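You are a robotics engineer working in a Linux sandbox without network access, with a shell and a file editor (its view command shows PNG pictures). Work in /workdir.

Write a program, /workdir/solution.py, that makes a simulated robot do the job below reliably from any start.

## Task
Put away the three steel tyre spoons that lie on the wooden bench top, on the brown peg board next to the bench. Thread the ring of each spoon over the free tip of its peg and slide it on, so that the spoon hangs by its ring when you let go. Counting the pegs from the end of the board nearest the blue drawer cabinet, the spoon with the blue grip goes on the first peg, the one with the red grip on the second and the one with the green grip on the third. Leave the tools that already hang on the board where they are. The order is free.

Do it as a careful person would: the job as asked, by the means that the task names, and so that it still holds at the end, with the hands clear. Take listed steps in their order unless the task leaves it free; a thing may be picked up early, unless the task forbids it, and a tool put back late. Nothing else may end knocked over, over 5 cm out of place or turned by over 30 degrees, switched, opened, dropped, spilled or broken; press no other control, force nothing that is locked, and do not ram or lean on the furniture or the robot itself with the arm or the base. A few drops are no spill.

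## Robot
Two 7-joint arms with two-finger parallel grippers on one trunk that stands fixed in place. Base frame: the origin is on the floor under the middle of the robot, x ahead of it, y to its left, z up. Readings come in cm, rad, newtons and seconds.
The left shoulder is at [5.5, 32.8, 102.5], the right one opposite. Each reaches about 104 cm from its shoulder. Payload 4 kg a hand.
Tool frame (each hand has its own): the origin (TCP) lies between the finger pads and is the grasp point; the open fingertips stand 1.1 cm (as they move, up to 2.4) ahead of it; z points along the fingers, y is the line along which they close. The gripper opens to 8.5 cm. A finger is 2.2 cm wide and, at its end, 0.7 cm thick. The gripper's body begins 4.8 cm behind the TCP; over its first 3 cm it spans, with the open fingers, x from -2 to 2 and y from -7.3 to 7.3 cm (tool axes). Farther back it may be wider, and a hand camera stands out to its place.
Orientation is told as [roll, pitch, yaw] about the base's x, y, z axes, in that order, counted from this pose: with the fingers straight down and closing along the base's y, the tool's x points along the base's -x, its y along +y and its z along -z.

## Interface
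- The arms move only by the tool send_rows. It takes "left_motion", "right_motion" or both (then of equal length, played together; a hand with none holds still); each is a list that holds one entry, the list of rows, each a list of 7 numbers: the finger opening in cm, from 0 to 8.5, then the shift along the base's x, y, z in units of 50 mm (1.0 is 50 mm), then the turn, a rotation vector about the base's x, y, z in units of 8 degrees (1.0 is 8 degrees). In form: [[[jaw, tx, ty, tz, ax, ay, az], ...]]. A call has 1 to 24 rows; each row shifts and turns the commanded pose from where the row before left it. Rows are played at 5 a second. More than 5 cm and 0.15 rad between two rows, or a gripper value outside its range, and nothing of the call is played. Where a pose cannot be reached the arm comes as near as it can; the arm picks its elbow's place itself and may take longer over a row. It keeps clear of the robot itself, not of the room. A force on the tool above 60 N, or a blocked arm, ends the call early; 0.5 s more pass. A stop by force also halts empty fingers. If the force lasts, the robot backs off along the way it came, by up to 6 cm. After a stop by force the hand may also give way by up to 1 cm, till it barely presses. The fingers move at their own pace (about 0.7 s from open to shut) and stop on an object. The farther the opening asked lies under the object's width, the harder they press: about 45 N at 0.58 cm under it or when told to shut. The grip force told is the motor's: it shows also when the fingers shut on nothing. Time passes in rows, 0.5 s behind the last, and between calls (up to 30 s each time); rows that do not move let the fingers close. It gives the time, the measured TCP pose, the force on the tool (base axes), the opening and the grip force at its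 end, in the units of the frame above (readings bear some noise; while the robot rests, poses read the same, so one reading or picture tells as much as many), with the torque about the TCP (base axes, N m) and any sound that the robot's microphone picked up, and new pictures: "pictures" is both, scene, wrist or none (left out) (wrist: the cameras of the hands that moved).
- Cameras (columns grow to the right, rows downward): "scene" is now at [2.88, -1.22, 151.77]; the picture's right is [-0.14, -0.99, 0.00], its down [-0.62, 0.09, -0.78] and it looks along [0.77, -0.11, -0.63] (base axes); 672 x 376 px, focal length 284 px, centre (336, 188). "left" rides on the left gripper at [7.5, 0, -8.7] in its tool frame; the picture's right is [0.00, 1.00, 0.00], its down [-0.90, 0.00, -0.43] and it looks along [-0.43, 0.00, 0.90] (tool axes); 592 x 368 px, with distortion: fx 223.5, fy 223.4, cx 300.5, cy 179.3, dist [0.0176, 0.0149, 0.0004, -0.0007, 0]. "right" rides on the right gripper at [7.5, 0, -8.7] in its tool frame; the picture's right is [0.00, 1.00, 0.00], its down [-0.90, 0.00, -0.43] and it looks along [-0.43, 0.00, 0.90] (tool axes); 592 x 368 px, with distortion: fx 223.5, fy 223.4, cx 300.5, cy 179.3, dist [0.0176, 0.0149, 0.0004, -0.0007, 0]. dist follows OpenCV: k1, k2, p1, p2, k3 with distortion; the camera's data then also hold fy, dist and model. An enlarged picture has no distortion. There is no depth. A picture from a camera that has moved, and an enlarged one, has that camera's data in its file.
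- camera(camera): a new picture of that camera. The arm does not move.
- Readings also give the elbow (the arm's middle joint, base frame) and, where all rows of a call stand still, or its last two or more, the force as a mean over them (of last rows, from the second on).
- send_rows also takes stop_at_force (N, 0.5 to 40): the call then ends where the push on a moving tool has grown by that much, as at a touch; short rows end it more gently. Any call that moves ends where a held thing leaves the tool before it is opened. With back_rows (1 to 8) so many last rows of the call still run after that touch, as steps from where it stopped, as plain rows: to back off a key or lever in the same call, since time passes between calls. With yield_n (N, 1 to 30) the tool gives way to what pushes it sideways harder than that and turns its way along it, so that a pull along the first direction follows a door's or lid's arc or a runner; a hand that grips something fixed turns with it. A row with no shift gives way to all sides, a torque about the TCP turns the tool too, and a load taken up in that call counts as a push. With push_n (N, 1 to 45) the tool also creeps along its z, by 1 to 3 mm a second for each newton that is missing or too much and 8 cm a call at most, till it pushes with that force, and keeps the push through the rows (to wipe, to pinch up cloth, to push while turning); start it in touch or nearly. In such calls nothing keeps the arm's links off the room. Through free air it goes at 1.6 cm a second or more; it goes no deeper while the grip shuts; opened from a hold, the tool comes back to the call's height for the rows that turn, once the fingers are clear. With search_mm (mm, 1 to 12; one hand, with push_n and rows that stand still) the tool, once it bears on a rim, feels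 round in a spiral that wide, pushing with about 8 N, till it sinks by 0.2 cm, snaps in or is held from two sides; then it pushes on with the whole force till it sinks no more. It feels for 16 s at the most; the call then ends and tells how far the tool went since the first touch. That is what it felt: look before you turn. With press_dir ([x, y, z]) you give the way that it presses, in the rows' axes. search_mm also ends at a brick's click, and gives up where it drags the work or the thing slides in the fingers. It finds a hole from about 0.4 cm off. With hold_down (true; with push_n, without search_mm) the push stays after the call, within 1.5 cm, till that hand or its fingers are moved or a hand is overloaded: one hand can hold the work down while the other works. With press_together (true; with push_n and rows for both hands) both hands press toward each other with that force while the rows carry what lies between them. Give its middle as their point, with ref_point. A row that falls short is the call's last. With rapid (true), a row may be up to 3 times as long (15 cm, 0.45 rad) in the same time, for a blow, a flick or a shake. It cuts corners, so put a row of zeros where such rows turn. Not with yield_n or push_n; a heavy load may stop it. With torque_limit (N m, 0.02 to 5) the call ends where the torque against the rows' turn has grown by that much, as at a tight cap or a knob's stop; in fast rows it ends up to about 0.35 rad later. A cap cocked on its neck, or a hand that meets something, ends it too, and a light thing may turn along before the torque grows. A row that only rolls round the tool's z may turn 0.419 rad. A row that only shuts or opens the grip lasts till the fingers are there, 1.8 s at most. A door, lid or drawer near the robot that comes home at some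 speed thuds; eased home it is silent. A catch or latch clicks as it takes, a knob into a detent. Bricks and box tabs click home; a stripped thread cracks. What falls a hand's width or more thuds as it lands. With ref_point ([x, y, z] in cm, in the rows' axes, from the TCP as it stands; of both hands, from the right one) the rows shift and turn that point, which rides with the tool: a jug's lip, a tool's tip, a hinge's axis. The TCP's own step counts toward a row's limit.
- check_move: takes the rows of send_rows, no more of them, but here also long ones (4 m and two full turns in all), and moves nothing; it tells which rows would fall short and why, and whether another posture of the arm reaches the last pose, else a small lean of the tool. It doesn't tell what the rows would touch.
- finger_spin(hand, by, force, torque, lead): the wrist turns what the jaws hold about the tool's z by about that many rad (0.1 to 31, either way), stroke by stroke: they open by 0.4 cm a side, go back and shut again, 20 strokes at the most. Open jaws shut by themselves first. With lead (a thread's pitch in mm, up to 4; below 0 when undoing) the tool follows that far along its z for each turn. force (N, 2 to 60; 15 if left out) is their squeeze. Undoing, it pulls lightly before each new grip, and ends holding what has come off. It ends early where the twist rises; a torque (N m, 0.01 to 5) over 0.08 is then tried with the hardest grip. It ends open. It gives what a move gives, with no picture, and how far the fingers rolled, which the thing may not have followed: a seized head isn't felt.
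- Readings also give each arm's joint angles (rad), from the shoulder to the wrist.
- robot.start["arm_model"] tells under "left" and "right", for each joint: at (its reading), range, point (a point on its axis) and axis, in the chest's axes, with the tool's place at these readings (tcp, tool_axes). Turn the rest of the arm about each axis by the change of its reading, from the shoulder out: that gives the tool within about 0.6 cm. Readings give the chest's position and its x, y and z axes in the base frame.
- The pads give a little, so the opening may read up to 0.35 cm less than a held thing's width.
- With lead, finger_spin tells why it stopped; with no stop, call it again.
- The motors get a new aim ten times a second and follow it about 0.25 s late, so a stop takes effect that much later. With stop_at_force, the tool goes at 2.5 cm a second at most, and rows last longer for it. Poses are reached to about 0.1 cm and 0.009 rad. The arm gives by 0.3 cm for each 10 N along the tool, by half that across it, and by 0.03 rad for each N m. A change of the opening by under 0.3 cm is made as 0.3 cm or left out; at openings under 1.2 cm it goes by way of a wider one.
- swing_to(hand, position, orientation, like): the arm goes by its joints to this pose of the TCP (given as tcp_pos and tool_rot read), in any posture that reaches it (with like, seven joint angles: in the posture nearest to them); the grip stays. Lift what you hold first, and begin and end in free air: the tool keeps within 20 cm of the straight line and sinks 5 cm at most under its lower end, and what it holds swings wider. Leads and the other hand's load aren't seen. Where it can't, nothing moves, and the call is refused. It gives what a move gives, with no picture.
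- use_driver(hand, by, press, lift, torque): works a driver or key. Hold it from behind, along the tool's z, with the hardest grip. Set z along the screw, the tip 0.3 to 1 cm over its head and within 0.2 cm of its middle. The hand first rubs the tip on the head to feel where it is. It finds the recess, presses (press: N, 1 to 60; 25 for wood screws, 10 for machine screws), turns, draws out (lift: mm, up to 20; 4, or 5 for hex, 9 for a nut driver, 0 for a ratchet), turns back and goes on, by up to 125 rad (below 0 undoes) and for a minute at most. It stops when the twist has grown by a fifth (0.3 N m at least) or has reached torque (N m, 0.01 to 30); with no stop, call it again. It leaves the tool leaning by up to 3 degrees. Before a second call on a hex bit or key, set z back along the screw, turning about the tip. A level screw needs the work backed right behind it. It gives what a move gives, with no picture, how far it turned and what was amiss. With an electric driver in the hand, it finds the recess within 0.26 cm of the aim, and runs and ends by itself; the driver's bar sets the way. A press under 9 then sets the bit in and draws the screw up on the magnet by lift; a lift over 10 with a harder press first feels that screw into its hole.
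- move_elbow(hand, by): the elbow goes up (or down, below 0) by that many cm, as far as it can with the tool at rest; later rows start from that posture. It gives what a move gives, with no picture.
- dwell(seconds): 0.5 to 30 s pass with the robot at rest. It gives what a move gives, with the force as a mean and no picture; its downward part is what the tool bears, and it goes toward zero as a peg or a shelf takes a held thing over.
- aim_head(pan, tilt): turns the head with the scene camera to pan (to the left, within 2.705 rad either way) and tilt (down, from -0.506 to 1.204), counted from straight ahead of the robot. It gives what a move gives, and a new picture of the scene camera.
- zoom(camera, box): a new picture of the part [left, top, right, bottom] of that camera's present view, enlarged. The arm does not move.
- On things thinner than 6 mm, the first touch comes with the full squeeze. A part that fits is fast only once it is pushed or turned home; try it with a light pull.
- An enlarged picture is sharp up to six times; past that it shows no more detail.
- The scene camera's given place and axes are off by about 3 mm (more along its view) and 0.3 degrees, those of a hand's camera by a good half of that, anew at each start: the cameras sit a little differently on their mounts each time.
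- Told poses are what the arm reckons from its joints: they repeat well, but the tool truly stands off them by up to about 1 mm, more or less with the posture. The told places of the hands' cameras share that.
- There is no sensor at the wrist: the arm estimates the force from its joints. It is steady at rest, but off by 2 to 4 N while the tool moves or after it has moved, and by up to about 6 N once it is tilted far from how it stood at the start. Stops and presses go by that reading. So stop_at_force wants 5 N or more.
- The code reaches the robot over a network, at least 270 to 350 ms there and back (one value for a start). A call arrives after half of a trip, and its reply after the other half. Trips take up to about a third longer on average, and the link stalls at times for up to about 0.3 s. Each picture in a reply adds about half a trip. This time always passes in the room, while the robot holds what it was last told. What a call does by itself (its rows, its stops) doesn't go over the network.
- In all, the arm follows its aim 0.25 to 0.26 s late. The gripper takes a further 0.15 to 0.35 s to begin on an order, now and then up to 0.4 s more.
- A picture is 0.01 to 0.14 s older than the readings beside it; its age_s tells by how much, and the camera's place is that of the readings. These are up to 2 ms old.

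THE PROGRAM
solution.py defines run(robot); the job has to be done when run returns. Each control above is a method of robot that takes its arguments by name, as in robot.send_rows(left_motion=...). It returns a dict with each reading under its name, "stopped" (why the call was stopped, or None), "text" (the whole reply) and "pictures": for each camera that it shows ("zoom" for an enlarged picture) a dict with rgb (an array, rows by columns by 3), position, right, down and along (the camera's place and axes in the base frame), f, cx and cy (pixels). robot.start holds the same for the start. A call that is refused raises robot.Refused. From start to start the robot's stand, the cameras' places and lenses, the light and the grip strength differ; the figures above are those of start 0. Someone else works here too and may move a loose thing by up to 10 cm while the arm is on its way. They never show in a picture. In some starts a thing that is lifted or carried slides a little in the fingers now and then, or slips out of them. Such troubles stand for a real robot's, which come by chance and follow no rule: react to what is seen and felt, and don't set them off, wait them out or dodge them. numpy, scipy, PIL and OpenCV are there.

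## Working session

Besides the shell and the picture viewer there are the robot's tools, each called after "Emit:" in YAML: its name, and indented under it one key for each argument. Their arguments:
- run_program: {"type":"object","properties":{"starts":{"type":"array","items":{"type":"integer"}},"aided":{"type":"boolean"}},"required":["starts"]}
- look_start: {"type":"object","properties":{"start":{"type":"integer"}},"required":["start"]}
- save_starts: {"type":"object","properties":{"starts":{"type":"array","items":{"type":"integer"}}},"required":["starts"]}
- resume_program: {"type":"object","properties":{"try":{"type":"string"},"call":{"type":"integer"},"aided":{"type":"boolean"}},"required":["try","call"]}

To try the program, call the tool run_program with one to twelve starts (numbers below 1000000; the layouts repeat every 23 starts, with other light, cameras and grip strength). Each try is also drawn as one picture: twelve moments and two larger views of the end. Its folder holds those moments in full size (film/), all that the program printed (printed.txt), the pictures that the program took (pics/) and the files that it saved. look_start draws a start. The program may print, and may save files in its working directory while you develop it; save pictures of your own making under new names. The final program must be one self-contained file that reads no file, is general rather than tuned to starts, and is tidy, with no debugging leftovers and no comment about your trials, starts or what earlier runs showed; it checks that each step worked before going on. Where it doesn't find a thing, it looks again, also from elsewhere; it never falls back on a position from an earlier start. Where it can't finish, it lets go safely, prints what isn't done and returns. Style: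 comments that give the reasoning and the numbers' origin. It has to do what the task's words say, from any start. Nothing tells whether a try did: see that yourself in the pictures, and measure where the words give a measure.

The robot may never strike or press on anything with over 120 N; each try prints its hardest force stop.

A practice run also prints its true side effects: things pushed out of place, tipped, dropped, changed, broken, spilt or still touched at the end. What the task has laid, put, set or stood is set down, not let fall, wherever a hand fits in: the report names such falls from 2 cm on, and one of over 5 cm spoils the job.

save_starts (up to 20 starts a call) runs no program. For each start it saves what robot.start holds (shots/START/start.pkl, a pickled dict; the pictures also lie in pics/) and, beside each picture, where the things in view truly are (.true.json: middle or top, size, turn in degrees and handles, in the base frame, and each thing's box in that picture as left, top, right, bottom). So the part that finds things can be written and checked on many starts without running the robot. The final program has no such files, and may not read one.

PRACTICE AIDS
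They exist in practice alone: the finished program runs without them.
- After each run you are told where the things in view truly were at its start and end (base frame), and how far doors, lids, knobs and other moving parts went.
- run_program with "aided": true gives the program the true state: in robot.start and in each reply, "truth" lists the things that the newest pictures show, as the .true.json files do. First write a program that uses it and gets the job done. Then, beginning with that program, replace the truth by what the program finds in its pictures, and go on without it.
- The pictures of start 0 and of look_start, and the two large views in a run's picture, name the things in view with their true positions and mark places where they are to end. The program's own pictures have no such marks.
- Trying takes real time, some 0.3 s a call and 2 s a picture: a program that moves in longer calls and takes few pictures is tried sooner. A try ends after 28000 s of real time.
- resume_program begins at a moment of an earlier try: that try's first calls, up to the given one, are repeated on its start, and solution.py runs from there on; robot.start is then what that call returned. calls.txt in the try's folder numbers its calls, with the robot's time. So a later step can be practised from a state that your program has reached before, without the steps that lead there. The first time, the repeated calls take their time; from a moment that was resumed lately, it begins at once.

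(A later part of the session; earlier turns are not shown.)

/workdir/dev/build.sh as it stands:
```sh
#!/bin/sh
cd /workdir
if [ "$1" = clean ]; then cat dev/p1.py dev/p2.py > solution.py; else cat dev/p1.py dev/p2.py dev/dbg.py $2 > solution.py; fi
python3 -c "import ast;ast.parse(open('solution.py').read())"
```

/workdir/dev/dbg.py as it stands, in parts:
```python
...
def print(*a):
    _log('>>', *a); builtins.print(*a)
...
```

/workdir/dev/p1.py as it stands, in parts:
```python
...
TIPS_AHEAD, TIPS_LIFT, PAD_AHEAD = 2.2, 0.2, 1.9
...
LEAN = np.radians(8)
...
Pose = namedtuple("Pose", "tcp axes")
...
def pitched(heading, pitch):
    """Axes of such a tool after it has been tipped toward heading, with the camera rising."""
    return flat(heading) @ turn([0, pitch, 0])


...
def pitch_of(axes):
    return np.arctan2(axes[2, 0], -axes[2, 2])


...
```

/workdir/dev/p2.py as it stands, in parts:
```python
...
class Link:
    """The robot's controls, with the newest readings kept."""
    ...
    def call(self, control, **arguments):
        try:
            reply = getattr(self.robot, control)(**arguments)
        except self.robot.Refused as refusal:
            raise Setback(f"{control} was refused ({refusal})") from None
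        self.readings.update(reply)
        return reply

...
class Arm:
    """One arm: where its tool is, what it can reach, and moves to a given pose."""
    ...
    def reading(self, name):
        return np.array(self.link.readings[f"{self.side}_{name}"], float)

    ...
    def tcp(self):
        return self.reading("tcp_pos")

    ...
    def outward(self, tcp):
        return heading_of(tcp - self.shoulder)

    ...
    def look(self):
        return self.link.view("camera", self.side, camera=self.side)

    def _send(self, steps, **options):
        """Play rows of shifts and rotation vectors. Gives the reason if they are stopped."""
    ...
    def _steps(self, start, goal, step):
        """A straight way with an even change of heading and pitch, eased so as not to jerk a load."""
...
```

Emit:
run_program:
  starts: [1003,2417,3890,5126,7741,9058,12345,23000,48211,77702]

```text
start 1003: the program ran to its end; ended at 606 s after 288 calls; force stops 0; side effects: none; picture: runs/021_start1003/film.png
truly, at the start (base frame, cm): kart tyre spoon middle [33.0, 1.9, 86.5], turned 0.0 degrees; third peg top [80.9, -54.1, 138.3], turned -90.0 degrees; kart tyre spoon middle [40.9, 22.0, 86.5], turned 90.0 degrees; second peg top [80.9, -45.5, 138.3], turned -90.0 degrees; kart tyre spoon middle [48.6, -3.0, 86.5], turned 90.0 degrees; first peg top [80.9, -36.9, 138.3], turned -90.0 degrees; shop rag middle [40.8, 40.2, 86.1], its own corners [[50.7, 29.8, 86.1], [51.3, 49.5, 86.1], [31.4, 50.2, 86.1], [30.8, 30.5, 86.1]], 100% lying open; green valve cap drawer middle [75.3, 31.5, 114.5], slid to 0.0 (shut 0.0, open 14.0); snap-in stem drawer middle [75.3, 31.5, 106.0], slid to 0.0 (shut 0.0, open 14.0); black valve cap drawer middle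 [75.3, 45.0, 114.5], slid to 0.0 (shut 0.0, open 14.0); seventy millimetre extension drawer middle [75.3, 45.0, 106.0], slid to -0.0 (shut 0.0, open 14.0); black bolt drawer middle [75.3, 31.5, 97.5], slid to 0.0 (shut 0.0, open 14.0); silver valve cap drawer middle [75.3, 18.0, 114.5], slid to 0.0 (shut 0.0, open 14.0); clamp-in stem drawer middle [75.3, 18.0, 106.0], slid to 0.0 (shut 0.0, open 14.0); chrome bolt drawer middle [75.3, 45.0, 97.5], slid to 0.0 (shut 0.0, open 14.0); spare stud drawer middle [75.3, 18.0, 97.5], slid to 0.0 (shut 0.0, open 14.0)
truly, at the end (base frame, cm): kart tyre spoon middle [81.0, -54.1, 123.4], turned 90.0 degrees; third peg top [80.9, -54.1, 138.3], turned -90.0 degrees; kart tyre spoon middle [81.1, -45.5, 127.1], turned 90.0 degrees; second peg top [80.9, -45.5, 138.3], turned -90.0 degrees; kart tyre spoon middle [81.2, -36.9, 125.9], turned 90.0 degrees; first peg top [80.9, -36.9, 138.3], turned -90.0 degrees; shop rag middle [40.8, 40.2, 86.1], its own corners [[50.7, 29.8, 86.1], [51.3, 49.5, 86.1], [31.4, 50.2, 86.1], [30.8, 30.5, 86.1]], 100% lying open; hub nut spanner middle [81.5, -62.7, 122.3], turned -90.0 degrees; hub ring middle [38.0, 79.7, 86.5], turned -90.0 degrees; fifty millimetre extension drawer middle [75.3, -9.0, 114.5], slid to 0.0 (shut 0.0, open 14.0)
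truly, parts that move: green valve cap drawer slides from 0 (shut) to 140 (open) mm: 0 at the start, 0 to 0 on the way, 0 at the end; snap-in stem drawer slides from 0 (shut) to 140 (open) mm: 0 at the start, 0 to 0 on the way, 0 at the end; black valve cap drawer slides from 0 (shut) to 140 (open) mm: 0 at the start, 0 to 0 on the way, 0 at the end; seventy millimetre extension drawer slides from 0 (shut) to 140 (open) mm: -0 at the start, -0 to -0 on the way, -0 at the end; black bolt drawer slides from 0 (shut) to 140 (open) mm: 0 at the start, 0 to 0 on the way, 0 at the end; silver valve cap drawer slides from 0 (shut) to 140 (open) mm: 0 at the start, 0 to 0 on the way, 0 at the end; clamp-in stem drawer slides from 0 (shut) to 140 (open) mm: 0 at the start, 0 to 0 on the way, 0 at the end; chrome bolt drawer slides from 0 (shut) to 140 (open) mm: 0 at the start, 0 to 0 on the way, 0 at the end
red spoon: it no longer lies where it did
blue spoon: a move was stopped (stopped in row 4 (right hand): the held thing left the tool; the commanded pose is now the measured one)
green spoon: its grip no longer shows between the pads
green spoon: a move was stopped (stopped in row 15 (right hand): the held thing left the tool; the commanded pose is now the measured one)
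green spoon: a move was stopped (stopped in row 8 (left hand): the held thing left the tool; the commanded pose is now the measured one)
green spoon: its grip no longer shows between the pads
The blue spoon hangs on peg 1.
The red spoon hangs on peg 2.
The green spoon hangs on peg 3.

start 2417: the program ran to its end; ended at 272 s after 130 calls; force stops 0; side effects: none; picture: runs/021_start2417/film.png
truly, at the start (base frame, cm): kart tyre spoon middle [33.0, 1.9, 86.5], turned 0.0 degrees; third peg top [80.9, -54.1, 138.3], turned -90.0 degrees; kart tyre spoon middle [40.9, 22.0, 86.5], turned 90.0 degrees; second peg top [80.9, -45.5, 138.3], turned -90.0 degrees; kart tyre spoon middle [48.6, -3.0, 86.5], turned 90.0 degrees; first peg top [80.9, -36.9, 138.3], turned -90.0 degrees; shop rag middle [40.8, 40.2, 86.1], its own corners [[50.7, 29.8, 86.1], [51.3, 49.5, 86.1], [31.4, 50.2, 86.1], [30.8, 30.5, 86.1]], 100% lying open; green valve cap drawer middle [75.3, 31.5, 114.5], slid to 0.0 (shut 0.0, open 14.0); snap-in stem drawer middle [75.3, 31.5, 106.0], slid to 0.0 (shut 0.0, open 14.0); black valve cap drawer middle [75.3, 45.0, 114.5], slid to 0.0 (shut 0.0, open 14.0); seventy millimetre extension drawer middle [75.3, 45.0, 106.0], slid to 0.0 (shut 0.0, open 14.0); black bolt drawer middle [75.3, 31.5, 97.5], slid to 0.0 (shut 0.0, open 14.0); silver valve cap drawer middle [75.3, 18.0, 114.5], slid to 0.0 (shut 0.0, open 14.0); clamp-in stem drawer middle [75.3, 18.0, 106.0], slid to 0.0 (shut 0.0, open 14.0); chrome bolt drawer middle [75.3, 45.0, 97.5], slid to 0.0 (shut 0.0, open 14.0); wheel stud middle [74.9, 17.1, 98.1], turned -83.0 degrees
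truly, at the end (base frame, cm): kart tyre spoon middle [81.1, -54.1, 123.4], turned 90.0 degrees; third peg top [80.9, -54.1, 138.3], turned -90.0 degrees; kart tyre spoon middle [81.0, -45.5, 127.1], turned 90.0 degrees; second peg top [80.9, -45.5, 138.3], turned -90.0 degrees; kart tyre spoon middle [81.1, -36.9, 125.9], turned 90.0 degrees; first peg top [80.9, -36.9, 138.3], turned -90.0 degrees; shop rag middle [40.8, 40.2, 86.1], its own corners [[50.7, 29.8, 86.1], [51.3, 49.5, 86.1], [31.4, 50.2, 86.1], [30.8, 30.5, 86.1]], 100% lying open; hub nut spanner middle [81.5, -62.7, 122.3], turned -90.0 degrees; hub ring middle [38.0, 79.7, 86.5], turned -90.0 degrees; fifty millimetre extension drawer middle [75.3, -9.0, 114.5], slid to 0.0 (shut 0.0, open 14.0)
truly, parts that move: green valve cap drawer slides from 0 (shut) to 140 (open) mm: 0 at the start, 0 to 0 on the way, 0 at the end; snap-in stem drawer slides from 0 (shut) to 140 (open) mm: 0 at the start, 0 to 0 on the way, 0 at the end; black valve cap drawer slides from 0 (shut) to 140 (open) mm: 0 at the start, 0 to 0 on the way, 0 at the end; seventy millimetre extension drawer slides from 0 (shut) to 140 (open) mm: 0 at the start, 0 to 0 on the way, 0 at the end; black bolt drawer slides from 0 (shut) to 140 (open) mm: 0 at the start, 0 to 0 on the way, 0 at the end; silver valve cap drawer slides from 0 (shut) to 140 (open) mm: 0 at the start, 0 to 0 on the way, 0 at the end; clamp-in stem drawer slides from 0 (shut) to 140 (open) mm: 0 at the start, 0 to 0 on the way, 0 at the end; chrome bolt drawer slides from 0 (shut) to 140 (open) mm: 0 at the start, 0 to 0 on the way, 0 at the end
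The blue spoon hangs on peg 1.
The red spoon hangs on peg 2.
The green spoon hangs on peg 3.

start 3890: the program ran to its end; ended at 268 s after 130 calls; force stops 0; side effects: none; picture: runs/021_start3890/film.png
truly, at the start (base frame, cm): kart tyre spoon middle [33.0, -3.1, 86.5], turned 0.0 degrees; third peg top [80.9, -59.1, 138.3], turned -90.0 degrees; kart tyre spoon middle [40.9, 17.0, 86.5], turned 90.0 degrees; second peg top [80.9, -50.5, 138.3], turned -90.0 degrees; kart tyre spoon middle [48.6, -8.0, 86.5], turned 90.0 degrees; first peg top [80.9, -41.9, 138.3], turned -90.0 degrees; shop rag middle [40.8, 35.2, 86.1], its own corners [[50.7, 24.8, 86.1], [51.3, 44.5, 86.1], [31.4, 45.2, 86.1], [30.8, 25.5, 86.1]], 100% lying open; black valve cap drawer middle [75.3, 40.0, 114.5], slid to 0.0 (shut 0.0, open 14.0); green valve cap drawer middle [75.3, 26.5, 114.5], slid to 0.0 (shut 0.0, open 14.0); seventy millimetre extension drawer middle [75.3, 40.0, 106.0], slid to -0.0 (shut 0.0, open 14.0); snap-in stem drawer middle [75.3, 26.5, 106.0], slid to 0.0 (shut 0.0, open 14.0); chrome bolt drawer middle [75.3, 40.0, 97.5], slid to 0.0 (shut 0.0, open 14.0); black bolt drawer middle [75.3, 26.5, 97.5], slid to 0.0 (shut 0.0, open 14.0); fifty millimetre extension drawer middle [75.3, -14.0, 114.5], slid to 0.0 (shut 0.0, open 14.0); silver valve cap drawer middle [75.3, 13.0, 114.5], slid to 0.0 (shut 0.0, open 14.0); black nut drawer middle [75.3, -14.0, 106.0], slid to 0.0 (shut 0.0, open 14.0)
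truly, at the end (base frame, cm): kart tyre spoon middle [81.1, -59.1, 123.4], turned 90.0 degrees; third peg top [80.9, -59.1, 138.3], turned -90.0 degrees; kart tyre spoon middle [81.2, -50.5, 127.1], turned 91.0 degrees; second peg top [80.9, -50.5, 138.3], turned -90.0 degrees; kart tyre spoon middle [81.2, -41.9, 125.9], turned 91.0 degrees; first peg top [80.9, -41.9, 138.3], turned -90.0 degrees; shop rag middle [40.8, 35.2, 86.1], its own corners [[50.7, 24.8, 86.1], [51.3, 44.5, 86.1], [31.4, 45.2, 86.1], [30.8, 25.5, 86.1]], 100% lying open; hub ring middle [38.0, 74.7, 86.5], turned -90.0 degrees; fifty millimetre extension drawer middle [75.3, -14.0, 114.5], slid to 0.0 (shut 0.0, open 14.0); hub nut spanner middle [81.5, -67.7, 122.3], turned -90.0 degrees; black nut drawer middle [75.3, -14.0, 106.0], slid to 0.0 (shut 0.0, open 14.0)
truly, parts that move: black valve cap drawer slides from 0 (shut) to 140 (open) mm: 0 at the start, 0 to 0 on the way, 0 at the end; green valve cap drawer slides from 0 (shut) to 140 (open) mm: 0 at the start, 0 to 0 on the way, 0 at the end; seventy millimetre extension drawer slides from 0 (shut) to 140 (open) mm: -0 at the start, -0 to -0 on the way, -0 at the end; snap-in stem drawer slides from 0 (shut) to 140 (open) mm: 0 at the start, 0 to 0 on the way, 0 at the end; chrome bolt drawer slides from 0 (shut) to 140 (open) mm: 0 at the start, 0 to 0 on the way, 0 at the end; black bolt drawer slides from 0 (shut) to 140 (open) mm: 0 at the start, 0 to 0 on the way, 0 at the end; fifty millimetre extension drawer slides from 0 (shut) to 140 (open) mm: 0 at the start, 0 to 0 on the way, 0 at the end; silver valve cap drawer slides from 0 (shut) to 140 (open) mm: 0 at the start, 0 to 0 on the way, 0 at the end
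The blue spoon hangs on peg 1.
The red spoon hangs on peg 2.
The green spoon hangs on peg 3.

start 5126: the program ran to its end; ended at 536 s after 251 calls; force stops 0; side effects: none; picture: runs/021_start5126/film.png
truly, at the start (base frame, cm): kart tyre spoon middle [28.0, 1.9, 86.5], turned 0.0 degrees; third peg top [75.9, -54.1, 138.3], turned -90.0 degrees; kart tyre spoon middle [35.9, 22.0, 86.5], turned 90.0 degrees; second peg top [75.9, -45.5, 138.3], turned -90.0 degrees; kart tyre spoon middle [43.6, -3.0, 86.5], turned 90.0 degrees; first peg top [75.9, -36.9, 138.3], turned -90.0 degrees; shop rag middle [35.8, 40.2, 86.1], its own corners [[45.7, 29.8, 86.1], [46.3, 49.5, 86.1], [26.4, 50.2, 86.1], [25.8, 30.5, 86.1]], 100% lying open; green valve cap drawer middle [70.3, 31.5, 114.5], slid to 0.0 (shut 0.0, open 14.0); snap-in stem drawer middle [70.3, 31.5, 106.0], slid to 0.0 (shut 0.0, open 14.0); black valve cap drawer middle [70.3, 45.0, 114.5], slid to 0.0 (shut 0.0, open 14.0); seventy millimetre extension drawer middle [70.3, 45.0, 106.0], slid to -0.0 (shut 0.0, open 14.0); wheel bolt middle [69.8, 32.2, 97.8], turned -104.0 degrees; black bolt drawer middle [70.3, 31.5, 97.5], slid to 0.0 (shut 0.0, open 14.0); silver valve cap drawer middle [70.3, 18.0, 114.5], slid to 0.0 (shut 0.0, open 14.0); clamp-in stem drawer middle [70.3, 18.0, 106.0], slid to 0.0 (shut 0.0, open 14.0); wheel bolt middle [69.8, 45.4, 97.8], turned -90.0 degrees
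truly, at the end (base frame, cm): kart tyre spoon middle [76.1, -54.1, 123.4], turned 90.0 degrees; third peg top [75.9, -54.1, 138.3], turned -90.0 degrees; kart tyre spoon middle [75.9, -45.5, 127.1], turned 90.0 degrees; second peg top [75.9, -45.5, 138.3], turned -90.0 degrees; kart tyre spoon middle [76.2, -36.9, 125.9], turned 90.0 degrees; first peg top [75.9, -36.9, 138.3], turned -90.0 degrees; shop rag middle [35.8, 40.2, 86.1], its own corners [[45.7, 29.8, 86.1], [46.3, 49.5, 86.1], [26.4, 50.2, 86.1], [25.8, 30.5, 86.1]], 100% lying open; hub nut spanner middle [76.5, -62.7, 122.3], turned -90.0 degrees; hub ring middle [33.0, 79.7, 86.5], turned -90.0 degrees; fifty millimetre extension drawer middle [70.3, -9.0, 114.5], slid to -0.0 (shut 0.0, open 14.0); black valve cap drawer middle [70.3, 45.0, 114.5], slid to 0.0 (shut 0.0, open 14.0)
truly, parts that move: green valve cap drawer slides from 0 (shut) to 140 (open) mm: 0 at the start, 0 to 0 on the way, 0 at the end; snap-in stem drawer slides from 0 (shut) to 140 (open) mm: 0 at the start, 0 to 0 on the way, 0 at the end; black valve cap drawer slides from 0 (shut) to 140 (open) mm: 0 at the start, 0 to 0 on the way, 0 at the end; seventy millimetre extension drawer slides from 0 (shut) to 140 (open) mm: -0 at the start, -0 to -0 on the way, -0 at the end; black bolt drawer slides from 0 (shut) to 140 (open) mm: 0 at the start, 0 to 0 on the way, 0 at the end; silver valve cap drawer slides from 0 (shut) to 140 (open) mm: 0 at the start, 0 to 0 on the way, 0 at the end; clamp-in stem drawer slides from 0 (shut) to 140 (open) mm: 0 at the start, 0 to 0 on the way, 0 at the end; fifty millimetre extension drawer slides from 0 (shut) to 140 (open) mm: -0 at the start, -0 to -0 on the way, -0 at the end
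red spoon: it no longer lies where it did
blue spoon: a move was stopped (stopped in row 13 (right hand): the held thing left the tool; the commanded pose is now the measured one)
blue spoon: it doesn't show under the hand
blue spoon: it doesn't show under the hand
blue spoon: it doesn't show under the hand
blue spoon: it doesn't show under the hand
blue spoon: it doesn't show under the hand
blue spoon: it doesn't show under the hand
blue spoon: it doesn't show under the hand
blue spoon: it doesn't show under the hand
green spoon: a move was stopped (stopped in row 9 (right hand): the held thing left the tool; the commanded pose is now the measured one)
The blue spoon hangs on peg 1.
The red spoon hangs on peg 2.
The green spoon hangs on peg 3.

start 7741: the program ran to its end; ended at 421 s after 203 calls; force stops 0; side effects: none; picture: runs/021_start7741/film.png
truly, at the start (base frame, cm): kart tyre spoon middle [28.0, 1.9, 86.5], turned 0.0 degrees; third peg top [75.9, -54.1, 138.3], turned -90.0 degrees; kart tyre spoon middle [35.9, 22.0, 86.5], turned 90.0 degrees; second peg top [75.9, -45.5, 138.3], turned -90.0 degrees; kart tyre spoon middle [43.6, -3.0, 86.5], turned 90.0 degrees; first peg top [75.9, -36.9, 138.3], turned -90.0 degrees; shop rag middle [35.8, 40.2, 86.1], its own corners [[45.7, 29.8, 86.1], [46.3, 49.5, 86.1], [26.4, 50.2, 86.1], [25.8, 30.5, 86.1]], 100% lying open; green valve cap drawer middle [70.3, 31.5, 114.5], slid to 0.0 (shut 0.0, open 14.0); snap-in stem drawer middle [70.3, 31.5, 106.0], slid to 0.0 (shut 0.0, open 14.0); black valve cap drawer middle [70.3, 45.0, 114.5], slid to 0.0 (shut 0.0, open 14.0); seventy millimetre extension drawer middle [70.3, 45.0, 106.0], slid to 0.0 (shut 0.0, open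 14.0); black bolt drawer middle [70.3, 31.5, 97.5], slid to 0.0 (shut 0.0, open 14.0); silver valve cap drawer middle [70.3, 18.0, 114.5], slid to 0.0 (shut 0.0, open 14.0); clamp-in stem drawer middle [70.3, 18.0, 106.0], slid to 0.0 (shut 0.0, open 14.0); wheel bolt middle [69.8, 45.4, 97.8], turned -90.0 degrees; chrome bolt drawer middle [70.3, 45.0, 97.5], slid to 0.0 (shut 0.0, open 14.0)
truly, at the end (base frame, cm): kart tyre spoon middle [76.1, -54.1, 123.4], turned 90.0 degrees; third peg top [75.9, -54.1, 138.3], turned -90.0 degrees; kart tyre spoon middle [76.2, -45.5, 127.1], turned 90.0 degrees; second peg top [75.9, -45.5, 138.3], turned -90.0 degrees; kart tyre spoon middle [76.2, -36.9, 125.9], turned 90.0 degrees; first peg top [75.9, -36.9, 138.3], turned -90.0 degrees; shop rag middle [35.8, 40.2, 86.1], its own corners [[45.7, 29.8, 86.1], [46.3, 49.5, 86.1], [26.4, 50.2, 86.1], [25.8, 30.5, 86.1]], 100% lying open; hub nut spanner middle [76.5, -62.7, 122.3], turned -90.0 degrees; hub ring middle [33.0, 79.7, 86.5], turned -90.0 degrees; fifty millimetre extension drawer middle [70.3, -9.0, 114.5], slid to -0.0 (shut 0.0, open 14.0); black valve cap drawer middle [70.3, 45.0, 114.5], slid to 0.0 (shut 0.0, open 14.0)
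truly, parts that move: green valve cap drawer slides from 0 (shut) to 140 (open) mm: 0 at the start, 0 to 0 on the way, 0 at the end; snap-in stem drawer slides from 0 (shut) to 140 (open) mm: 0 at the start, 0 to 0 on the way, 0 at the end; black valve cap drawer slides from 0 (shut) to 140 (open) mm: 0 at the start, 0 to 0 on the way, 0 at the end; seventy millimetre extension drawer slides from 0 (shut) to 140 (open) mm: 0 at the start, 0 to 0 on the way, 0 at the end; black bolt drawer slides from 0 (shut) to 140 (open) mm: 0 at the start, 0 to 0 on the way, 0 at the end; silver valve cap drawer slides from 0 (shut) to 140 (open) mm: 0 at the start, 0 to 0 on the way, 0 at the end; clamp-in stem drawer slides from 0 (shut) to 140 (open) mm: 0 at the start, 0 to 0 on the way, 0 at the end; chrome bolt drawer slides from 0 (shut) to 140 (open) mm: 0 at the start, 0 to 0 on the way, 0 at the end
blue spoon: its grip no longer shows between the pads
green spoon: its grip no longer shows between the pads
The blue spoon hangs on peg 1.
The red spoon hangs on peg 2.
The green spoon hangs on peg 3.

start 9058: the program ran to its end; ended at 463 s after 228 calls; force stops 0; side effects: none; picture: runs/021_start9058/film.png
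truly, at the start (base frame, cm): kart tyre spoon middle [33.0, 1.9, 86.5], turned 0.0 degrees; third peg top [80.9, -54.1, 138.3], turned -90.0 degrees; kart tyre spoon middle [40.9, 22.0, 86.5], turned 90.0 degrees; second peg top [80.9, -45.5, 138.3], turned -90.0 degrees; kart tyre spoon middle [48.6, -3.0, 86.5], turned 90.0 degrees; first peg top [80.9, -36.9, 138.3], turned -90.0 degrees; shop rag middle [40.8, 40.2, 86.1], its own corners [[50.7, 29.8, 86.1], [51.3, 49.5, 86.1], [31.4, 50.2, 86.1], [30.8, 30.5, 86.1]], 100% lying open; green valve cap drawer middle [75.3, 31.5, 114.5], slid to 0.0 (shut 0.0, open 14.0); snap-in stem drawer middle [75.3, 31.5, 106.0], slid to 0.0 (shut 0.0, open 14.0); black valve cap drawer middle [75.3, 45.0, 114.5], slid to 0.0 (shut 0.0, open 14.0); seventy millimetre extension drawer middle [75.3, 45.0, 106.0], slid to -0.0 (shut 0.0, open 14.0); black bolt drawer middle [75.3, 31.5, 97.5], slid to 0.0 (shut 0.0, open 14.0); silver valve cap drawer middle [75.3, 18.0, 114.5], slid to 0.0 (shut 0.0, open 14.0); clamp-in stem drawer middle [75.3, 18.0, 106.0], slid to 0.0 (shut 0.0, open 14.0); chrome bolt drawer middle [75.3, 45.0, 97.5], slid to 0.0 (shut 0.0, open 14.0); wheel stud middle [74.9, 17.1, 98.1], turned -83.0 degrees
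truly, at the end (base frame, cm): kart tyre spoon middle [81.0, -54.1, 123.4], turned 90.0 degrees; third peg top [80.9, -54.1, 138.3], turned -90.0 degrees; kart tyre spoon middle [81.1, -45.5, 127.1], turned 90.0 degrees; second peg top [80.9, -45.5, 138.3], turned -90.0 degrees; kart tyre spoon middle [81.3, -36.9, 125.9], turned 90.0 degrees; first peg top [80.9, -36.9, 138.3], turned -90.0 degrees; shop rag middle [40.8, 40.2, 86.1], its own corners [[50.7, 29.8, 86.1], [51.3, 49.5, 86.1], [31.4, 50.2, 86.1], [30.8, 30.5, 86.1]], 100% lying open; hub nut spanner middle [81.5, -62.7, 122.3], turned -90.0 degrees; hub ring middle [38.0, 79.7, 86.5], turned -90.0 degrees; fifty millimetre extension drawer middle [75.3, -9.0, 114.5], slid to -0.0 (shut 0.0, open 14.0)
truly, parts that move: green valve cap drawer slides from 0 (shut) to 140 (open) mm: 0 at the start, 0 to 0 on the way, 0 at the end; snap-in stem drawer slides from 0 (shut) to 140 (open) mm: 0 at the start, 0 to 0 on the way, 0 at the end; black valve cap drawer slides from 0 (shut) to 140 (open) mm: 0 at the start, 0 to 0 on the way, 0 at the end; seventy millimetre extension drawer slides from 0 (shut) to 140 (open) mm: -0 at the start, -0 to -0 on the way, -0 at the end; black bolt drawer slides from 0 (shut) to 140 (open) mm: 0 at the start, 0 to 0 on the way, 0 at the end; silver valve cap drawer slides from 0 (shut) to 140 (open) mm: 0 at the start, 0 to 0 on the way, 0 at the end; clamp-in stem drawer slides from 0 (shut) to 140 (open) mm: 0 at the start, 0 to 0 on the way, 0 at the end; chrome bolt drawer slides from 0 (shut) to 140 (open) mm: 0 at the start, 0 to 0 on the way, 0 at the end
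green spoon: a move was stopped (stopped in row 16 (right hand): the held thing left the tool; the commanded pose is now the measured one)
While clearing the right hand: the right arm didn't get to its working posture
green spoon: a move was stopped (stopped in row 7 (right hand): the held thing left the tool; the commanded pose is now the measured one)
green spoon: a move was stopped (stopped in row 8 (right hand): the held thing left the tool; the commanded pose is now the measured one)
green spoon: a move was stopped (stopped in row 4 (right hand): the held thing left the tool; the commanded pose is now the measured one)
The blue spoon hangs on peg 1.
The red spoon hangs on peg 2.
The green spoon hangs on peg 3.

start 12345: the program ran to its end; ended at 413 s after 196 calls; force stops 0; side effects: tyre spoon3 is still touched; picture: runs/021_start12345/film.png
truly, at the start (base frame, cm): kart tyre spoon middle [33.0, 1.9, 86.5], turned 0.0 degrees; third peg top [80.9, -54.1, 138.3], turned -90.0 degrees; kart tyre spoon middle [40.9, 22.0, 86.5], turned 90.0 degrees; second peg top [80.9, -45.5, 138.3], turned -90.0 degrees; kart tyre spoon middle [48.6, -3.0, 86.5], turned 90.0 degrees; first peg top [80.9, -36.9, 138.3], turned -90.0 degrees; shop rag middle [40.8, 40.2, 86.1], its own corners [[50.7, 29.8, 86.1], [51.3, 49.5, 86.1], [31.4, 50.2, 86.1], [30.8, 30.5, 86.1]], 100% lying open; green valve cap drawer middle [75.3, 31.5, 114.5], slid to 0.0 (shut 0.0, open 14.0); snap-in stem drawer middle [75.3, 31.5, 106.0], slid to 0.0 (shut 0.0, open 14.0); black valve cap drawer middle [75.3, 45.0, 114.5], slid to 0.0 (shut 0.0, open 14.0); seventy millimetre extension drawer middle [75.3, 45.0, 106.0], slid to -0.0 (shut 0.0, open 14.0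); black bolt drawer middle [75.3, 31.5, 97.5], slid to 0.0 (shut 0.0, open 14.0); silver valve cap drawer middle [75.3, 18.0, 114.5], slid to 0.0 (shut 0.0, open 14.0); clamp-in stem drawer middle [75.3, 18.0, 106.0], slid to 0.0 (shut 0.0, open 14.0); chrome bolt drawer middle [75.3, 45.0, 97.5], slid to 0.0 (shut 0.0, open 14.0); spare stud drawer middle [75.3, 18.0, 97.5], slid to 0.0 (shut 0.0, open 14.0)
truly, at the end (base frame, cm): kart tyre spoon middle [12.8, 2.0, 74.4], turned -30.0 degrees; third peg top [80.9, -54.1, 138.3], turned -90.0 degrees; kart tyre spoon middle [81.0, -45.5, 127.1], turned 90.0 degrees; second peg top [80.9, -45.5, 138.3], turned -90.0 degrees; kart tyre spoon middle [81.1, -36.9, 125.9], turned 90.0 degrees; first peg top [80.9, -36.9, 138.3], turned -90.0 degrees; shop rag middle [40.8, 40.2, 86.1], its own corners [[50.7, 29.8, 86.1], [51.3, 49.5, 86.1], [31.4, 50.2, 86.1], [30.8, 30.5, 86.1]], 100% lying open; hub nut spanner middle [81.5, -62.7, 122.3], turned -90.0 degrees; hub ring middle [38.0, 79.7, 86.5], turned -90.0 degrees; fifty millimetre extension drawer middle [75.3, -9.0, 114.5], slid to -0.0 (shut 0.0, open 14.0)
truly, parts that move: green valve cap drawer slides from 0 (shut) to 140 (open) mm: 0 at the start, 0 to 0 on the way, 0 at the end; snap-in stem drawer slides from 0 (shut) to 140 (open) mm: 0 at the start, 0 to 0 on the way, 0 at the end; black valve cap drawer slides from 0 (shut) to 140 (open) mm: 0 at the start, 0 to 0 on the way, 0 at the end; seventy millimetre extension drawer slides from 0 (shut) to 140 (open) mm: -0 at the start, -0 to -0 on the way, -0 at the end; black bolt drawer slides from 0 (shut) to 140 (open) mm: 0 at the start, 0 to 0 on the way, 0 at the end; silver valve cap drawer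 slides from 0 (shut) to 140 (open) mm: 0 at the start, 0 to 0 on the way, 0 at the end; clamp-in stem drawer slides from 0 (shut) to 140 (open) mm: 0 at the start, 0 to 0 on the way, 0 at the end; chrome bolt drawer slides from 0 (shut) to 140 (open) mm: 0 at the start, 0 to 0 on the way, 0 at the end
blue spoon: a move was stopped (stopped in row 4 (right hand): the held thing left the tool; the commanded pose is now the measured one)
blue spoon: a move was stopped (stopped in row 8 (right hand): the held thing left the tool; the commanded pose is now the measured one)
green spoon: its grip no longer shows between the pads
While clearing the right hand: a move was stopped (stopped in row 6 (right hand): the held thing left the tool; the commanded pose is now the measured one)
green spoon: it isn't to be seen on the bench
green spoon: it isn't to be seen on the bench
The blue spoon hangs on peg 1.
The red spoon hangs on peg 2.
Not done: the green spoon is not on its peg.

start 23000: the program ran to its end; ended at 270 s after 130 calls; force stops 0; side effects: none; picture: runs/021_start23000/film.png
truly, at the start (base frame, cm): kart tyre spoon middle [33.0, -3.1, 86.5], turned 0.0 degrees; third peg top [80.9, -59.1, 138.3], turned -90.0 degrees; kart tyre spoon middle [40.9, 17.0, 86.5], turned 90.0 degrees; second peg top [80.9, -50.5, 138.3], turned -90.0 degrees; kart tyre spoon middle [48.6, -8.0, 86.5], turned 90.0 degrees; first peg top [80.9, -41.9, 138.3], turned -90.0 degrees; shop rag middle [40.8, 35.2, 86.1], its own corners [[50.7, 24.8, 86.1], [51.3, 44.5, 86.1], [31.4, 45.2, 86.1], [30.8, 25.5, 86.1]], 100% lying open; black valve cap drawer middle [75.3, 40.0, 114.5], slid to 0.0 (shut 0.0, open 14.0); green valve cap drawer middle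 [75.3, 26.5, 114.5], slid to 0.0 (shut 0.0, open 14.0); seventy millimetre extension drawer middle [75.3, 40.0, 106.0], slid to -0.0 (shut 0.0, open 14.0); snap-in stem drawer middle [75.3, 26.5, 106.0], slid to 0.0 (shut 0.0, open 14.0); chrome bolt drawer middle [75.3, 40.0, 97.5], slid to 0.0 (shut 0.0, open 14.0); black bolt drawer middle [75.3, 26.5, 97.5], slid to 0.0 (shut 0.0, open 14.0); fifty millimetre extension drawer middle [75.3, -14.0, 114.5], slid to 0.0 (shut 0.0, open 14.0); silver valve cap drawer middle [75.3, 13.0, 114.5], slid to 0.0 (shut 0.0, open 14.0); black nut drawer middle [75.3, -14.0, 106.0], slid to 0.0 (shut 0.0, open 14.0)
truly, at the end (base frame, cm): kart tyre spoon middle [81.1, -59.1, 123.4], turned 90.0 degrees; third peg top [80.9, -59.1, 138.3], turned -90.0 degrees; kart tyre spoon middle [81.2, -50.5, 127.1], turned 90.0 degrees; second peg top [80.9, -50.5, 138.3], turned -90.0 degrees; kart tyre spoon middle [81.2, -41.9, 125.9], turned 90.0 degrees; first peg top [80.9, -41.9, 138.3], turned -90.0 degrees; shop rag middle [40.8, 35.2, 86.1], its own corners [[50.7, 24.8, 86.1], [51.3, 44.5, 86.1], [31.4, 45.2, 86.1], [30.8, 25.5, 86.1]], 100% lying open; hub ring middle [38.0, 74.7, 86.5], turned -90.0 degrees; fifty millimetre extension drawer middle [75.3, -14.0, 114.5], slid to 0.0 (shut 0.0, open 14.0); hub nut spanner middle [81.5, -67.7, 122.3], turned -90.0 degrees; black nut drawer middle [75.3, -14.0, 106.0], slid to 0.0 (shut 0.0, open 14.0)
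truly, parts that move: black valve cap drawer slides from 0 (shut) to 140 (open) mm: 0 at the start, 0 to 0 on the way, 0 at the end; green valve cap drawer slides from 0 (shut) to 140 (open) mm: 0 at the start, 0 to 0 on the way, 0 at the end; seventy millimetre extension drawer slides from 0 (shut) to 140 (open) mm: -0 at the start, -0 to -0 on the way, -0 at the end; snap-in stem drawer slides from 0 (shut) to 140 (open) mm: 0 at the start, 0 to 0 on the way, 0 at the end; chrome bolt drawer slides from 0 (shut) to 140 (open) mm: 0 at the start, 0 to 0 on the way, 0 at the end; black bolt drawer slides from 0 (shut) to 140 (open) mm: 0 at the start, 0 to 0 on the way, 0 at the end; fifty millimetre extension drawer slides from 0 (shut) to 140 (open) mm: 0 at the start, 0 to 0 on the way, 0 at the end; silver valve cap drawer slides from 0 (shut) to 140 (open) mm: 0 at the start, 0 to 0 on the way, 0 at the end
The blue spoon hangs on peg 1.
The red spoon hangs on peg 2.
The green spoon hangs on peg 3.

start 48211: the program ran to its end; ended at 296 s after 139 calls; force stops 0; side effects: none; picture: runs/021_start48211/film.png
truly, at the start (base frame, cm): kart tyre spoon middle [33.0, -3.1, 86.5], turned 0.0 degrees; third peg top [80.9, -59.1, 138.3], turned -90.0 degrees; kart tyre spoon middle [40.9, 17.0, 86.5], turned 90.0 degrees; second peg top [80.9, -50.5, 138.3], turned -90.0 degrees; kart tyre spoon middle [48.6, -8.0, 86.5], turned 90.0 degrees; first peg top [80.9, -41.9, 138.3], turned -90.0 degrees; shop rag middle [40.8, 35.2, 86.1], its own corners [[50.7, 24.8, 86.1], [51.3, 44.5, 86.1], [31.4, 45.2, 86.1], [30.8, 25.5, 86.1]], 100% lying open; black valve cap drawer middle [75.3, 40.0, 114.5], slid to 0.0 (shut 0.0, open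 14.0); green valve cap drawer middle [75.3, 26.5, 114.5], slid to 0.0 (shut 0.0, open 14.0); seventy millimetre extension drawer middle [75.3, 40.0, 106.0], slid to 0.0 (shut 0.0, open 14.0); snap-in stem drawer middle [75.3, 26.5, 106.0], slid to 0.0 (shut 0.0, open 14.0); chrome bolt drawer middle [75.3, 40.0, 97.5], slid to 0.0 (shut 0.0, open 14.0); black bolt drawer middle [75.3, 26.5, 97.5], slid to 0.0 (shut 0.0, open 14.0); fifty millimetre extension drawer middle [75.3, -14.0, 114.5], slid to -0.0 (shut 0.0, open 14.0); silver valve cap drawer middle [75.3, 13.0, 114.5], slid to 0.0 (shut 0.0, open 14.0); black nut drawer middle [75.3, -14.0, 106.0], slid to 0.0 (shut 0.0, open 14.0)
truly, at the end (base frame, cm): kart tyre spoon middle [81.0, -59.1, 123.4], turned 90.0 degrees; third peg top [80.9, -59.1, 138.3], turned -90.0 degrees; kart tyre spoon middle [81.1, -50.5, 127.1], turned 90.0 degrees; second peg top [80.9, -50.5, 138.3], turned -90.0 degrees; kart tyre spoon middle [81.1, -41.9, 125.9], turned 90.0 degrees; first peg top [80.9, -41.9, 138.3], turned -90.0 degrees; shop rag middle [40.8, 35.2, 86.1], its own corners [[50.7, 24.8, 86.1], [51.3, 44.5, 86.1], [31.4, 45.2, 86.1], [30.8, 25.5, 86.1]], 100% lying open; hub ring middle [38.0, 74.7, 86.5], turned -90.0 degrees; fifty millimetre extension drawer middle [75.3, -14.0, 114.5], slid to -0.0 (shut 0.0, open 14.0); hub nut spanner middle [81.5, -67.7, 122.3], turned -90.0 degrees; black nut drawer middle [75.3, -14.0, 106.0], slid to 0.0 (shut 0.0, open 14.0)
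truly, parts that move: black valve cap drawer slides from 0 (shut) to 140 (open) mm: 0 at the start, 0 to 0 on the way, 0 at the end; green valve cap drawer slides from 0 (shut) to 140 (open) mm: 0 at the start, 0 to 0 on the way, 0 at the end; seventy millimetre extension drawer slides from 0 (shut) to 140 (open) mm: 0 at the start, 0 to 0 on the way, 0 at the end; snap-in stem drawer slides from 0 (shut) to 140 (open) mm: 0 at the start, 0 to 0 on the way, 0 at the end; chrome bolt drawer slides from 0 (shut) to 140 (open) mm: 0 at the start, 0 to 0 on the way, 0 at the end; black bolt drawer slides from 0 (shut) to 140 (open) mm: 0 at the start, 0 to 0 on the way, 0 at the end; fifty millimetre extension drawer slides from 0 (shut) to 140 (open) mm: -0 at the start, -0 to -0 on the way, -0 at the end; silver valve cap drawer slides from 0 (shut) to 140 (open) mm: 0 at the start, 0 to 0 on the way, 0 at the end
red spoon: it no longer lies where it did
The blue spoon hangs on peg 1.
The red spoon hangs on peg 2.
The green spoon hangs on peg 3.

start 77702: the program ran to its end; ended at 722 s after 334 calls; force stops 0; side effects: none; picture: runs/021_start77702/film.png
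truly, at the start (base frame, cm): kart tyre spoon middle [33.0, 1.9, 86.5], turned 0.0 degrees; third peg top [80.9, -54.1, 138.3], turned -90.0 degrees; kart tyre spoon middle [40.9, 22.0, 86.5], turned 90.0 degrees; second peg top [80.9, -45.5, 138.3], turned -90.0 degrees; kart tyre spoon middle [48.6, -3.0, 86.5], turned 90.0 degrees; first peg top [80.9, -36.9, 138.3], turned -90.0 degrees; shop rag middle [40.8, 40.2, 86.1], its own corners [[50.7, 29.8, 86.1], [51.3, 49.5, 86.1], [31.4, 50.2, 86.1], [30.8, 30.5, 86.1]], 100% lying open; green valve cap drawer middle [75.3, 31.5, 114.5], slid to 0.0 (shut 0.0, open 14.0); snap-in stem drawer middle [75.3, 31.5, 106.0], slid to 0.0 (shut 0.0, open 14.0); black valve cap drawer middle [75.3, 45.0, 114.5], slid to 0.0 (shut 0.0, open 14.0); seventy millimetre extension drawer middle [75.3, 45.0, 106.0], slid to -0.0 (shut 0.0, open 14.0); black bolt drawer middle [75.3, 31.5, 97.5], slid to 0.0 (shut 0.0, open 14.0); silver valve cap drawer middle [75.3, 18.0, 114.5], slid to 0.0 (shut 0.0, open 14.0); clamp-in stem drawer middle [75.3, 18.0, 106.0], slid to 0.0 (shut 0.0, open 14.0); chrome bolt drawer middle [75.3, 45.0, 97.5], slid to 0.0 (shut 0.0, open 14.0); spare stud drawer middle [75.3, 18.0, 97.5], slid to 0.0 (shut 0.0, open 14.0)
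truly, at the end (base frame, cm): kart tyre spoon middle [81.2, -54.1, 123.4], turned 90.0 degrees; third peg top [80.9, -54.1, 138.3], turned -90.0 degrees; kart tyre spoon middle [81.2, -45.5, 127.1], turned 90.0 degrees; second peg top [80.9, -45.5, 138.3], turned -90.0 degrees; kart tyre spoon middle [81.2, -36.9, 125.9], turned 90.0 degrees; first peg top [80.9, -36.9, 138.3], turned -90.0 degrees; shop rag middle [40.8, 40.2, 86.1], its own corners [[50.7, 29.8, 86.1], [51.3, 49.5, 86.1], [31.4, 50.2, 86.1], [30.8, 30.5, 86.1]], 100% lying open; hub nut spanner middle [81.5, -62.7, 122.3], turned -90.0 degrees; hub ring middle [38.0, 79.7, 86.5], turned -90.0 degrees; fifty millimetre extension drawer middle [75.3, -9.0, 114.5], slid to 0.0 (shut 0.0, open 14.0)
truly, parts that move: green valve cap drawer slides from 0 (shut) to 140 (open) mm: 0 at the start, 0 to 0 on the way, 0 at the end; snap-in stem drawer slides from 0 (shut) to 140 (open) mm: 0 at the start, 0 to 0 on the way, 0 at the end; black valve cap drawer slides from 0 (shut) to 140 (open) mm: 0 at the start, 0 to 0 on the way, 0 at the end; seventy millimetre extension drawer slides from 0 (shut) to 140 (open) mm: -0 at the start, -0 to -0 on the way, -0 at the end; black bolt drawer slides from 0 (shut) to 140 (open) mm: 0 at the start, 0 to 0 on the way, 0 at the end; silver valve cap drawer slides from 0 (shut) to 140 (open) mm: 0 at the start, 0 to 0 on the way, 0 at the end; clamp-in stem drawer slides from 0 (shut) to 140 (open) mm: 0 at the start, 0 to 0 on the way, 0 at the end; chrome bolt drawer slides from 0 (shut) to 140 (open) mm: 0 at the start, 0 to 0 on the way, 0 at the end
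red spoon: a move was stopped (stopped in row 4 (right hand): the held thing left the tool; the commanded pose is now the measured one)
red spoon: it sits too near the fingertips
red spoon: its grip no longer shows between the pads
blue spoon: a move was stopped (stopped in row 13 (right hand): the held thing left the tool; the commanded pose is now the measured one)
blue spoon: a move was stopped (stopped in row 5 (right hand): the held thing left the tool; the commanded pose is now the measured one)
blue spoon: a move was stopped (stopped in row 8 (right hand): the held thing left the tool; the commanded pose is now the measured one)
blue spoon: its grip no longer shows between the pads
green spoon: its grip no longer shows between the pads
green spoon: its grip no longer shows between the pads
The blue spoon hangs on peg 1.
The red spoon hangs on peg 2.
The green spoon hangs on peg 3.
```

```bash
cd /workdir; sed -n 150,178p runs/021_start12345/calls.txt | cut -c1-200; ls runs/021_start12345/pics | tail -32 | tr '\n' ' '
```

```text
150 306.3 s camera
151 311.2 s send_rows
152 315.4 s send_rows
153 317.4 s send_rows
154 323.1 s send_rows
155 326.0 s swing_to
156 327.3 s aim_head
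157 329.6 s aim_head
158 332.3 s aim_head
159 335.1 s send_rows
160 335.5 s camera
161 338.7 s send_rows
162 339.0 s camera
163 341.7 s send_rows
164 342.1 s camera
165 347.7 s send_rows
166 352.4 s send_rows
167 354.6 s send_rows
168 354.9 s camera
169 357.6 s send_rows
170 358.0 s camera
171 360.2 s send_rows
172 360.6 s camera
173 362.8 s send_rows
174 363.1 s camera
175 365.8 s send_rows
176 367.5 s aim_head
177 369.8 s aim_head
178 372.4 s aim_head
193_right.json 193_right.png 195_right.json 195_right.png 200_right.json 200_right.png 202_right.json 202_right.png 204_right.json 204_right.png 206_right.json 206_right.png 208_scene.json 208_scene.png 209_scene.json 209_scene.png 210_scene.json 210_scene.png 213_right.json 213_right.png 215_right.json 215_right.png 217_right.json 217_right.png 222_right.json 222_right.png 224_right.json 224_right.png 226_right.json 226_right.png 228_right.json 228_right.png 
```

```bash
cd /workdir; sed -n 135,150p runs/021_start12345/calls.txt | tr '\n' ';'; ls runs/021_start12345/pics | grep png | tail -32 | head -18 | tr '\n' ' '; ls runs/021_start12345/film | tr '\n' ' '; python3 - <<'EOF'
import json,glob
for f in sorted(glob.glob('runs/021_start12345/pics/*_right.json'))[-22:-10]:
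    j=json.load(open(f)); print(f[-14:],j['position'],j['along'])
EOF
```

```text
135 276.9 s send_rows;136 277.2 s camera;137 279.5 s send_rows;138 281.1 s send_rows;139 286.4 s send_rows;140 293.2 s send_rows;141 293.5 s camera;142 297.8 s send_rows;143 300.4 s send_rows;144 300.8 s camera;145 301.4 s camera;146 302.0 s camera;147 302.6 s camera;148 305.3 s send_rows;149 305.7 s camera;150 306.3 s camera;153_scene.png 154_zoom.png 157_right.png 160_right.png 164_right.png 170_right.png 173_right.png 174_right.png 175_right.png 177_right.png 179_right.png 180_right.png 187_scene.png 188_scene.png 189_scene.png 191_right.png 193_right.png 195_right.png 00_0s.png 01_24s.png 02_54s.png 03_74s.png 04_99s.png 05_124s.png 06_169s.png 07_202s.png 08_252s.png 09_323s.png 10_370s.png 11_413s.png 164_right.json [33.06, -11.29, 97.12] [0.0024, 0.4259, -0.9048]
170_right.json [38.08, 3.03, 138.3] [0.6499, 0.6973, -0.3024]
173_right.json [58.22, -53.61, 136.62] [0.9566, -0.0145, -0.2912]
174_right.json [58.21, -53.61, 136.62] [0.9566, -0.0145, -0.291]
175_right.json [58.21, -53.62, 136.62] [0.9566, -0.0145, -0.2911]
177_right.json [58.21, -53.62, 136.62] [0.9566, -0.0145, -0.2911]
179_right.json [40.36, -39.83, 138.15] [0.9539, -0.0019, -0.3001]
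180_right.json [40.35, -39.85, 138.15] [0.954, -0.0017, -0.2999]
191_right.json [42.95, -22.99, 123.03] [-0.0011, 0.0079, -1.0]
193_right.json [43.0, -2.96, 122.96] [0.0035, -0.0029, -1.0]
195_right.json [42.81, 17.11, 123.02] [0.0114, 0.0003, -0.9999]
200_right.json [59.63, -45.03, 138.89] [0.9044, -0.0125, -0.4266]
```

```bash
cd /workdir; python3 - <<'EOF'
import cv2,numpy as np
d='runs/021_start12345/pics/'
ims=[cv2.imread(d+n) for n in ('170_right.png','173_right.png','179_right.png')]
top=np.hstack([i[20:368,126:474] for i in ims])
s=cv2.resize(cv2.imread(d+'187_scene.png'),(1044,584))
cv2.imwrite('/tmp/a.png',np.vstack([top,s]))
EOF
```

```text
(no output)
```

View /tmp/a.png

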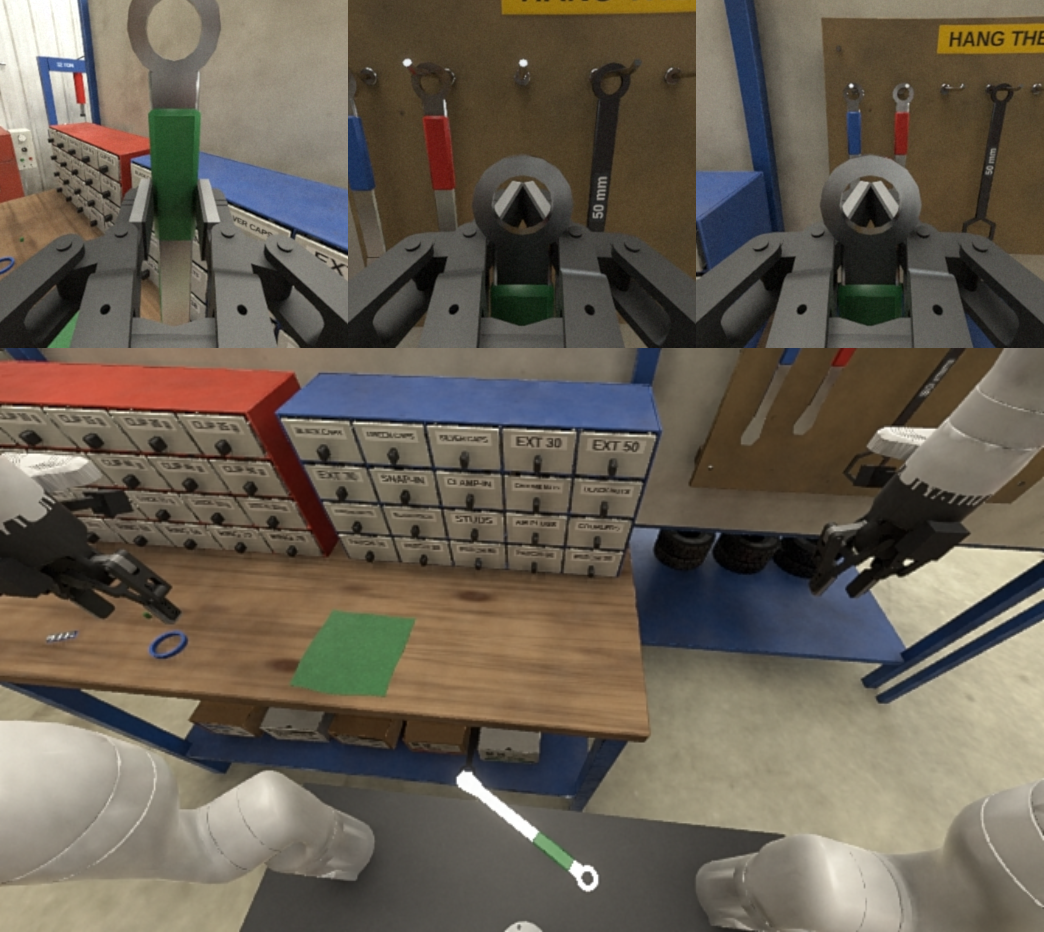

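```bash
cd /workdir; cat > dev/x4.py <<'EOF'

def run(robot):
    from PIL import Image
    link = Link(robot)
    print(list(link.readings))
    if 'arm_model' not in link.readings: link.readings['arm_model'] = pickle.load(open('/workdir/shots/0/start.pkl','rb'))['arm_model']
    arm = Arm(link, 'right'); arm.jaw = 0.0
    mid = np.array([44.6, 10.0, 132.0]); h = arm.outward(mid)
    poses = []
    for pitch in (0.0, 1.0, np.pi / 2 + LEAN):
        poses.append(Pose(np.r_[mid[:2], 86.55 + 4 + PAD_AHEAD * np.cos(pitch) + 28.5 * np.sin(min(pitch, np.pi / 2))], pitched(h, pitch)))
    poses = [p for p in poses[::-1] if p.tcp[2] < arm.tcp[2] + 0.5]
    starts = [Pose(arm.tcp, arm.axes)] + poses
    steps = np.vstack([arm._steps(a, b, 3.5) for a, b in zip(starts, poses)])
    print('at', arm.tcp, pitch_of(arm.axes), arm.reading('opening'), len(steps))
    link.call('aim_head', pan=0.1, tilt=0.8); arm.look()
    for part in np.array_split(steps, 8):
        r = arm._send(part); print(arm.tcp, round(pitch_of(arm.axes), 2), arm.reading('opening'), r)
        arm.look(); link.call('camera', camera='scene')
EOF
dev/build.sh dbg dev/x4.py
```

```text
(no output)
```

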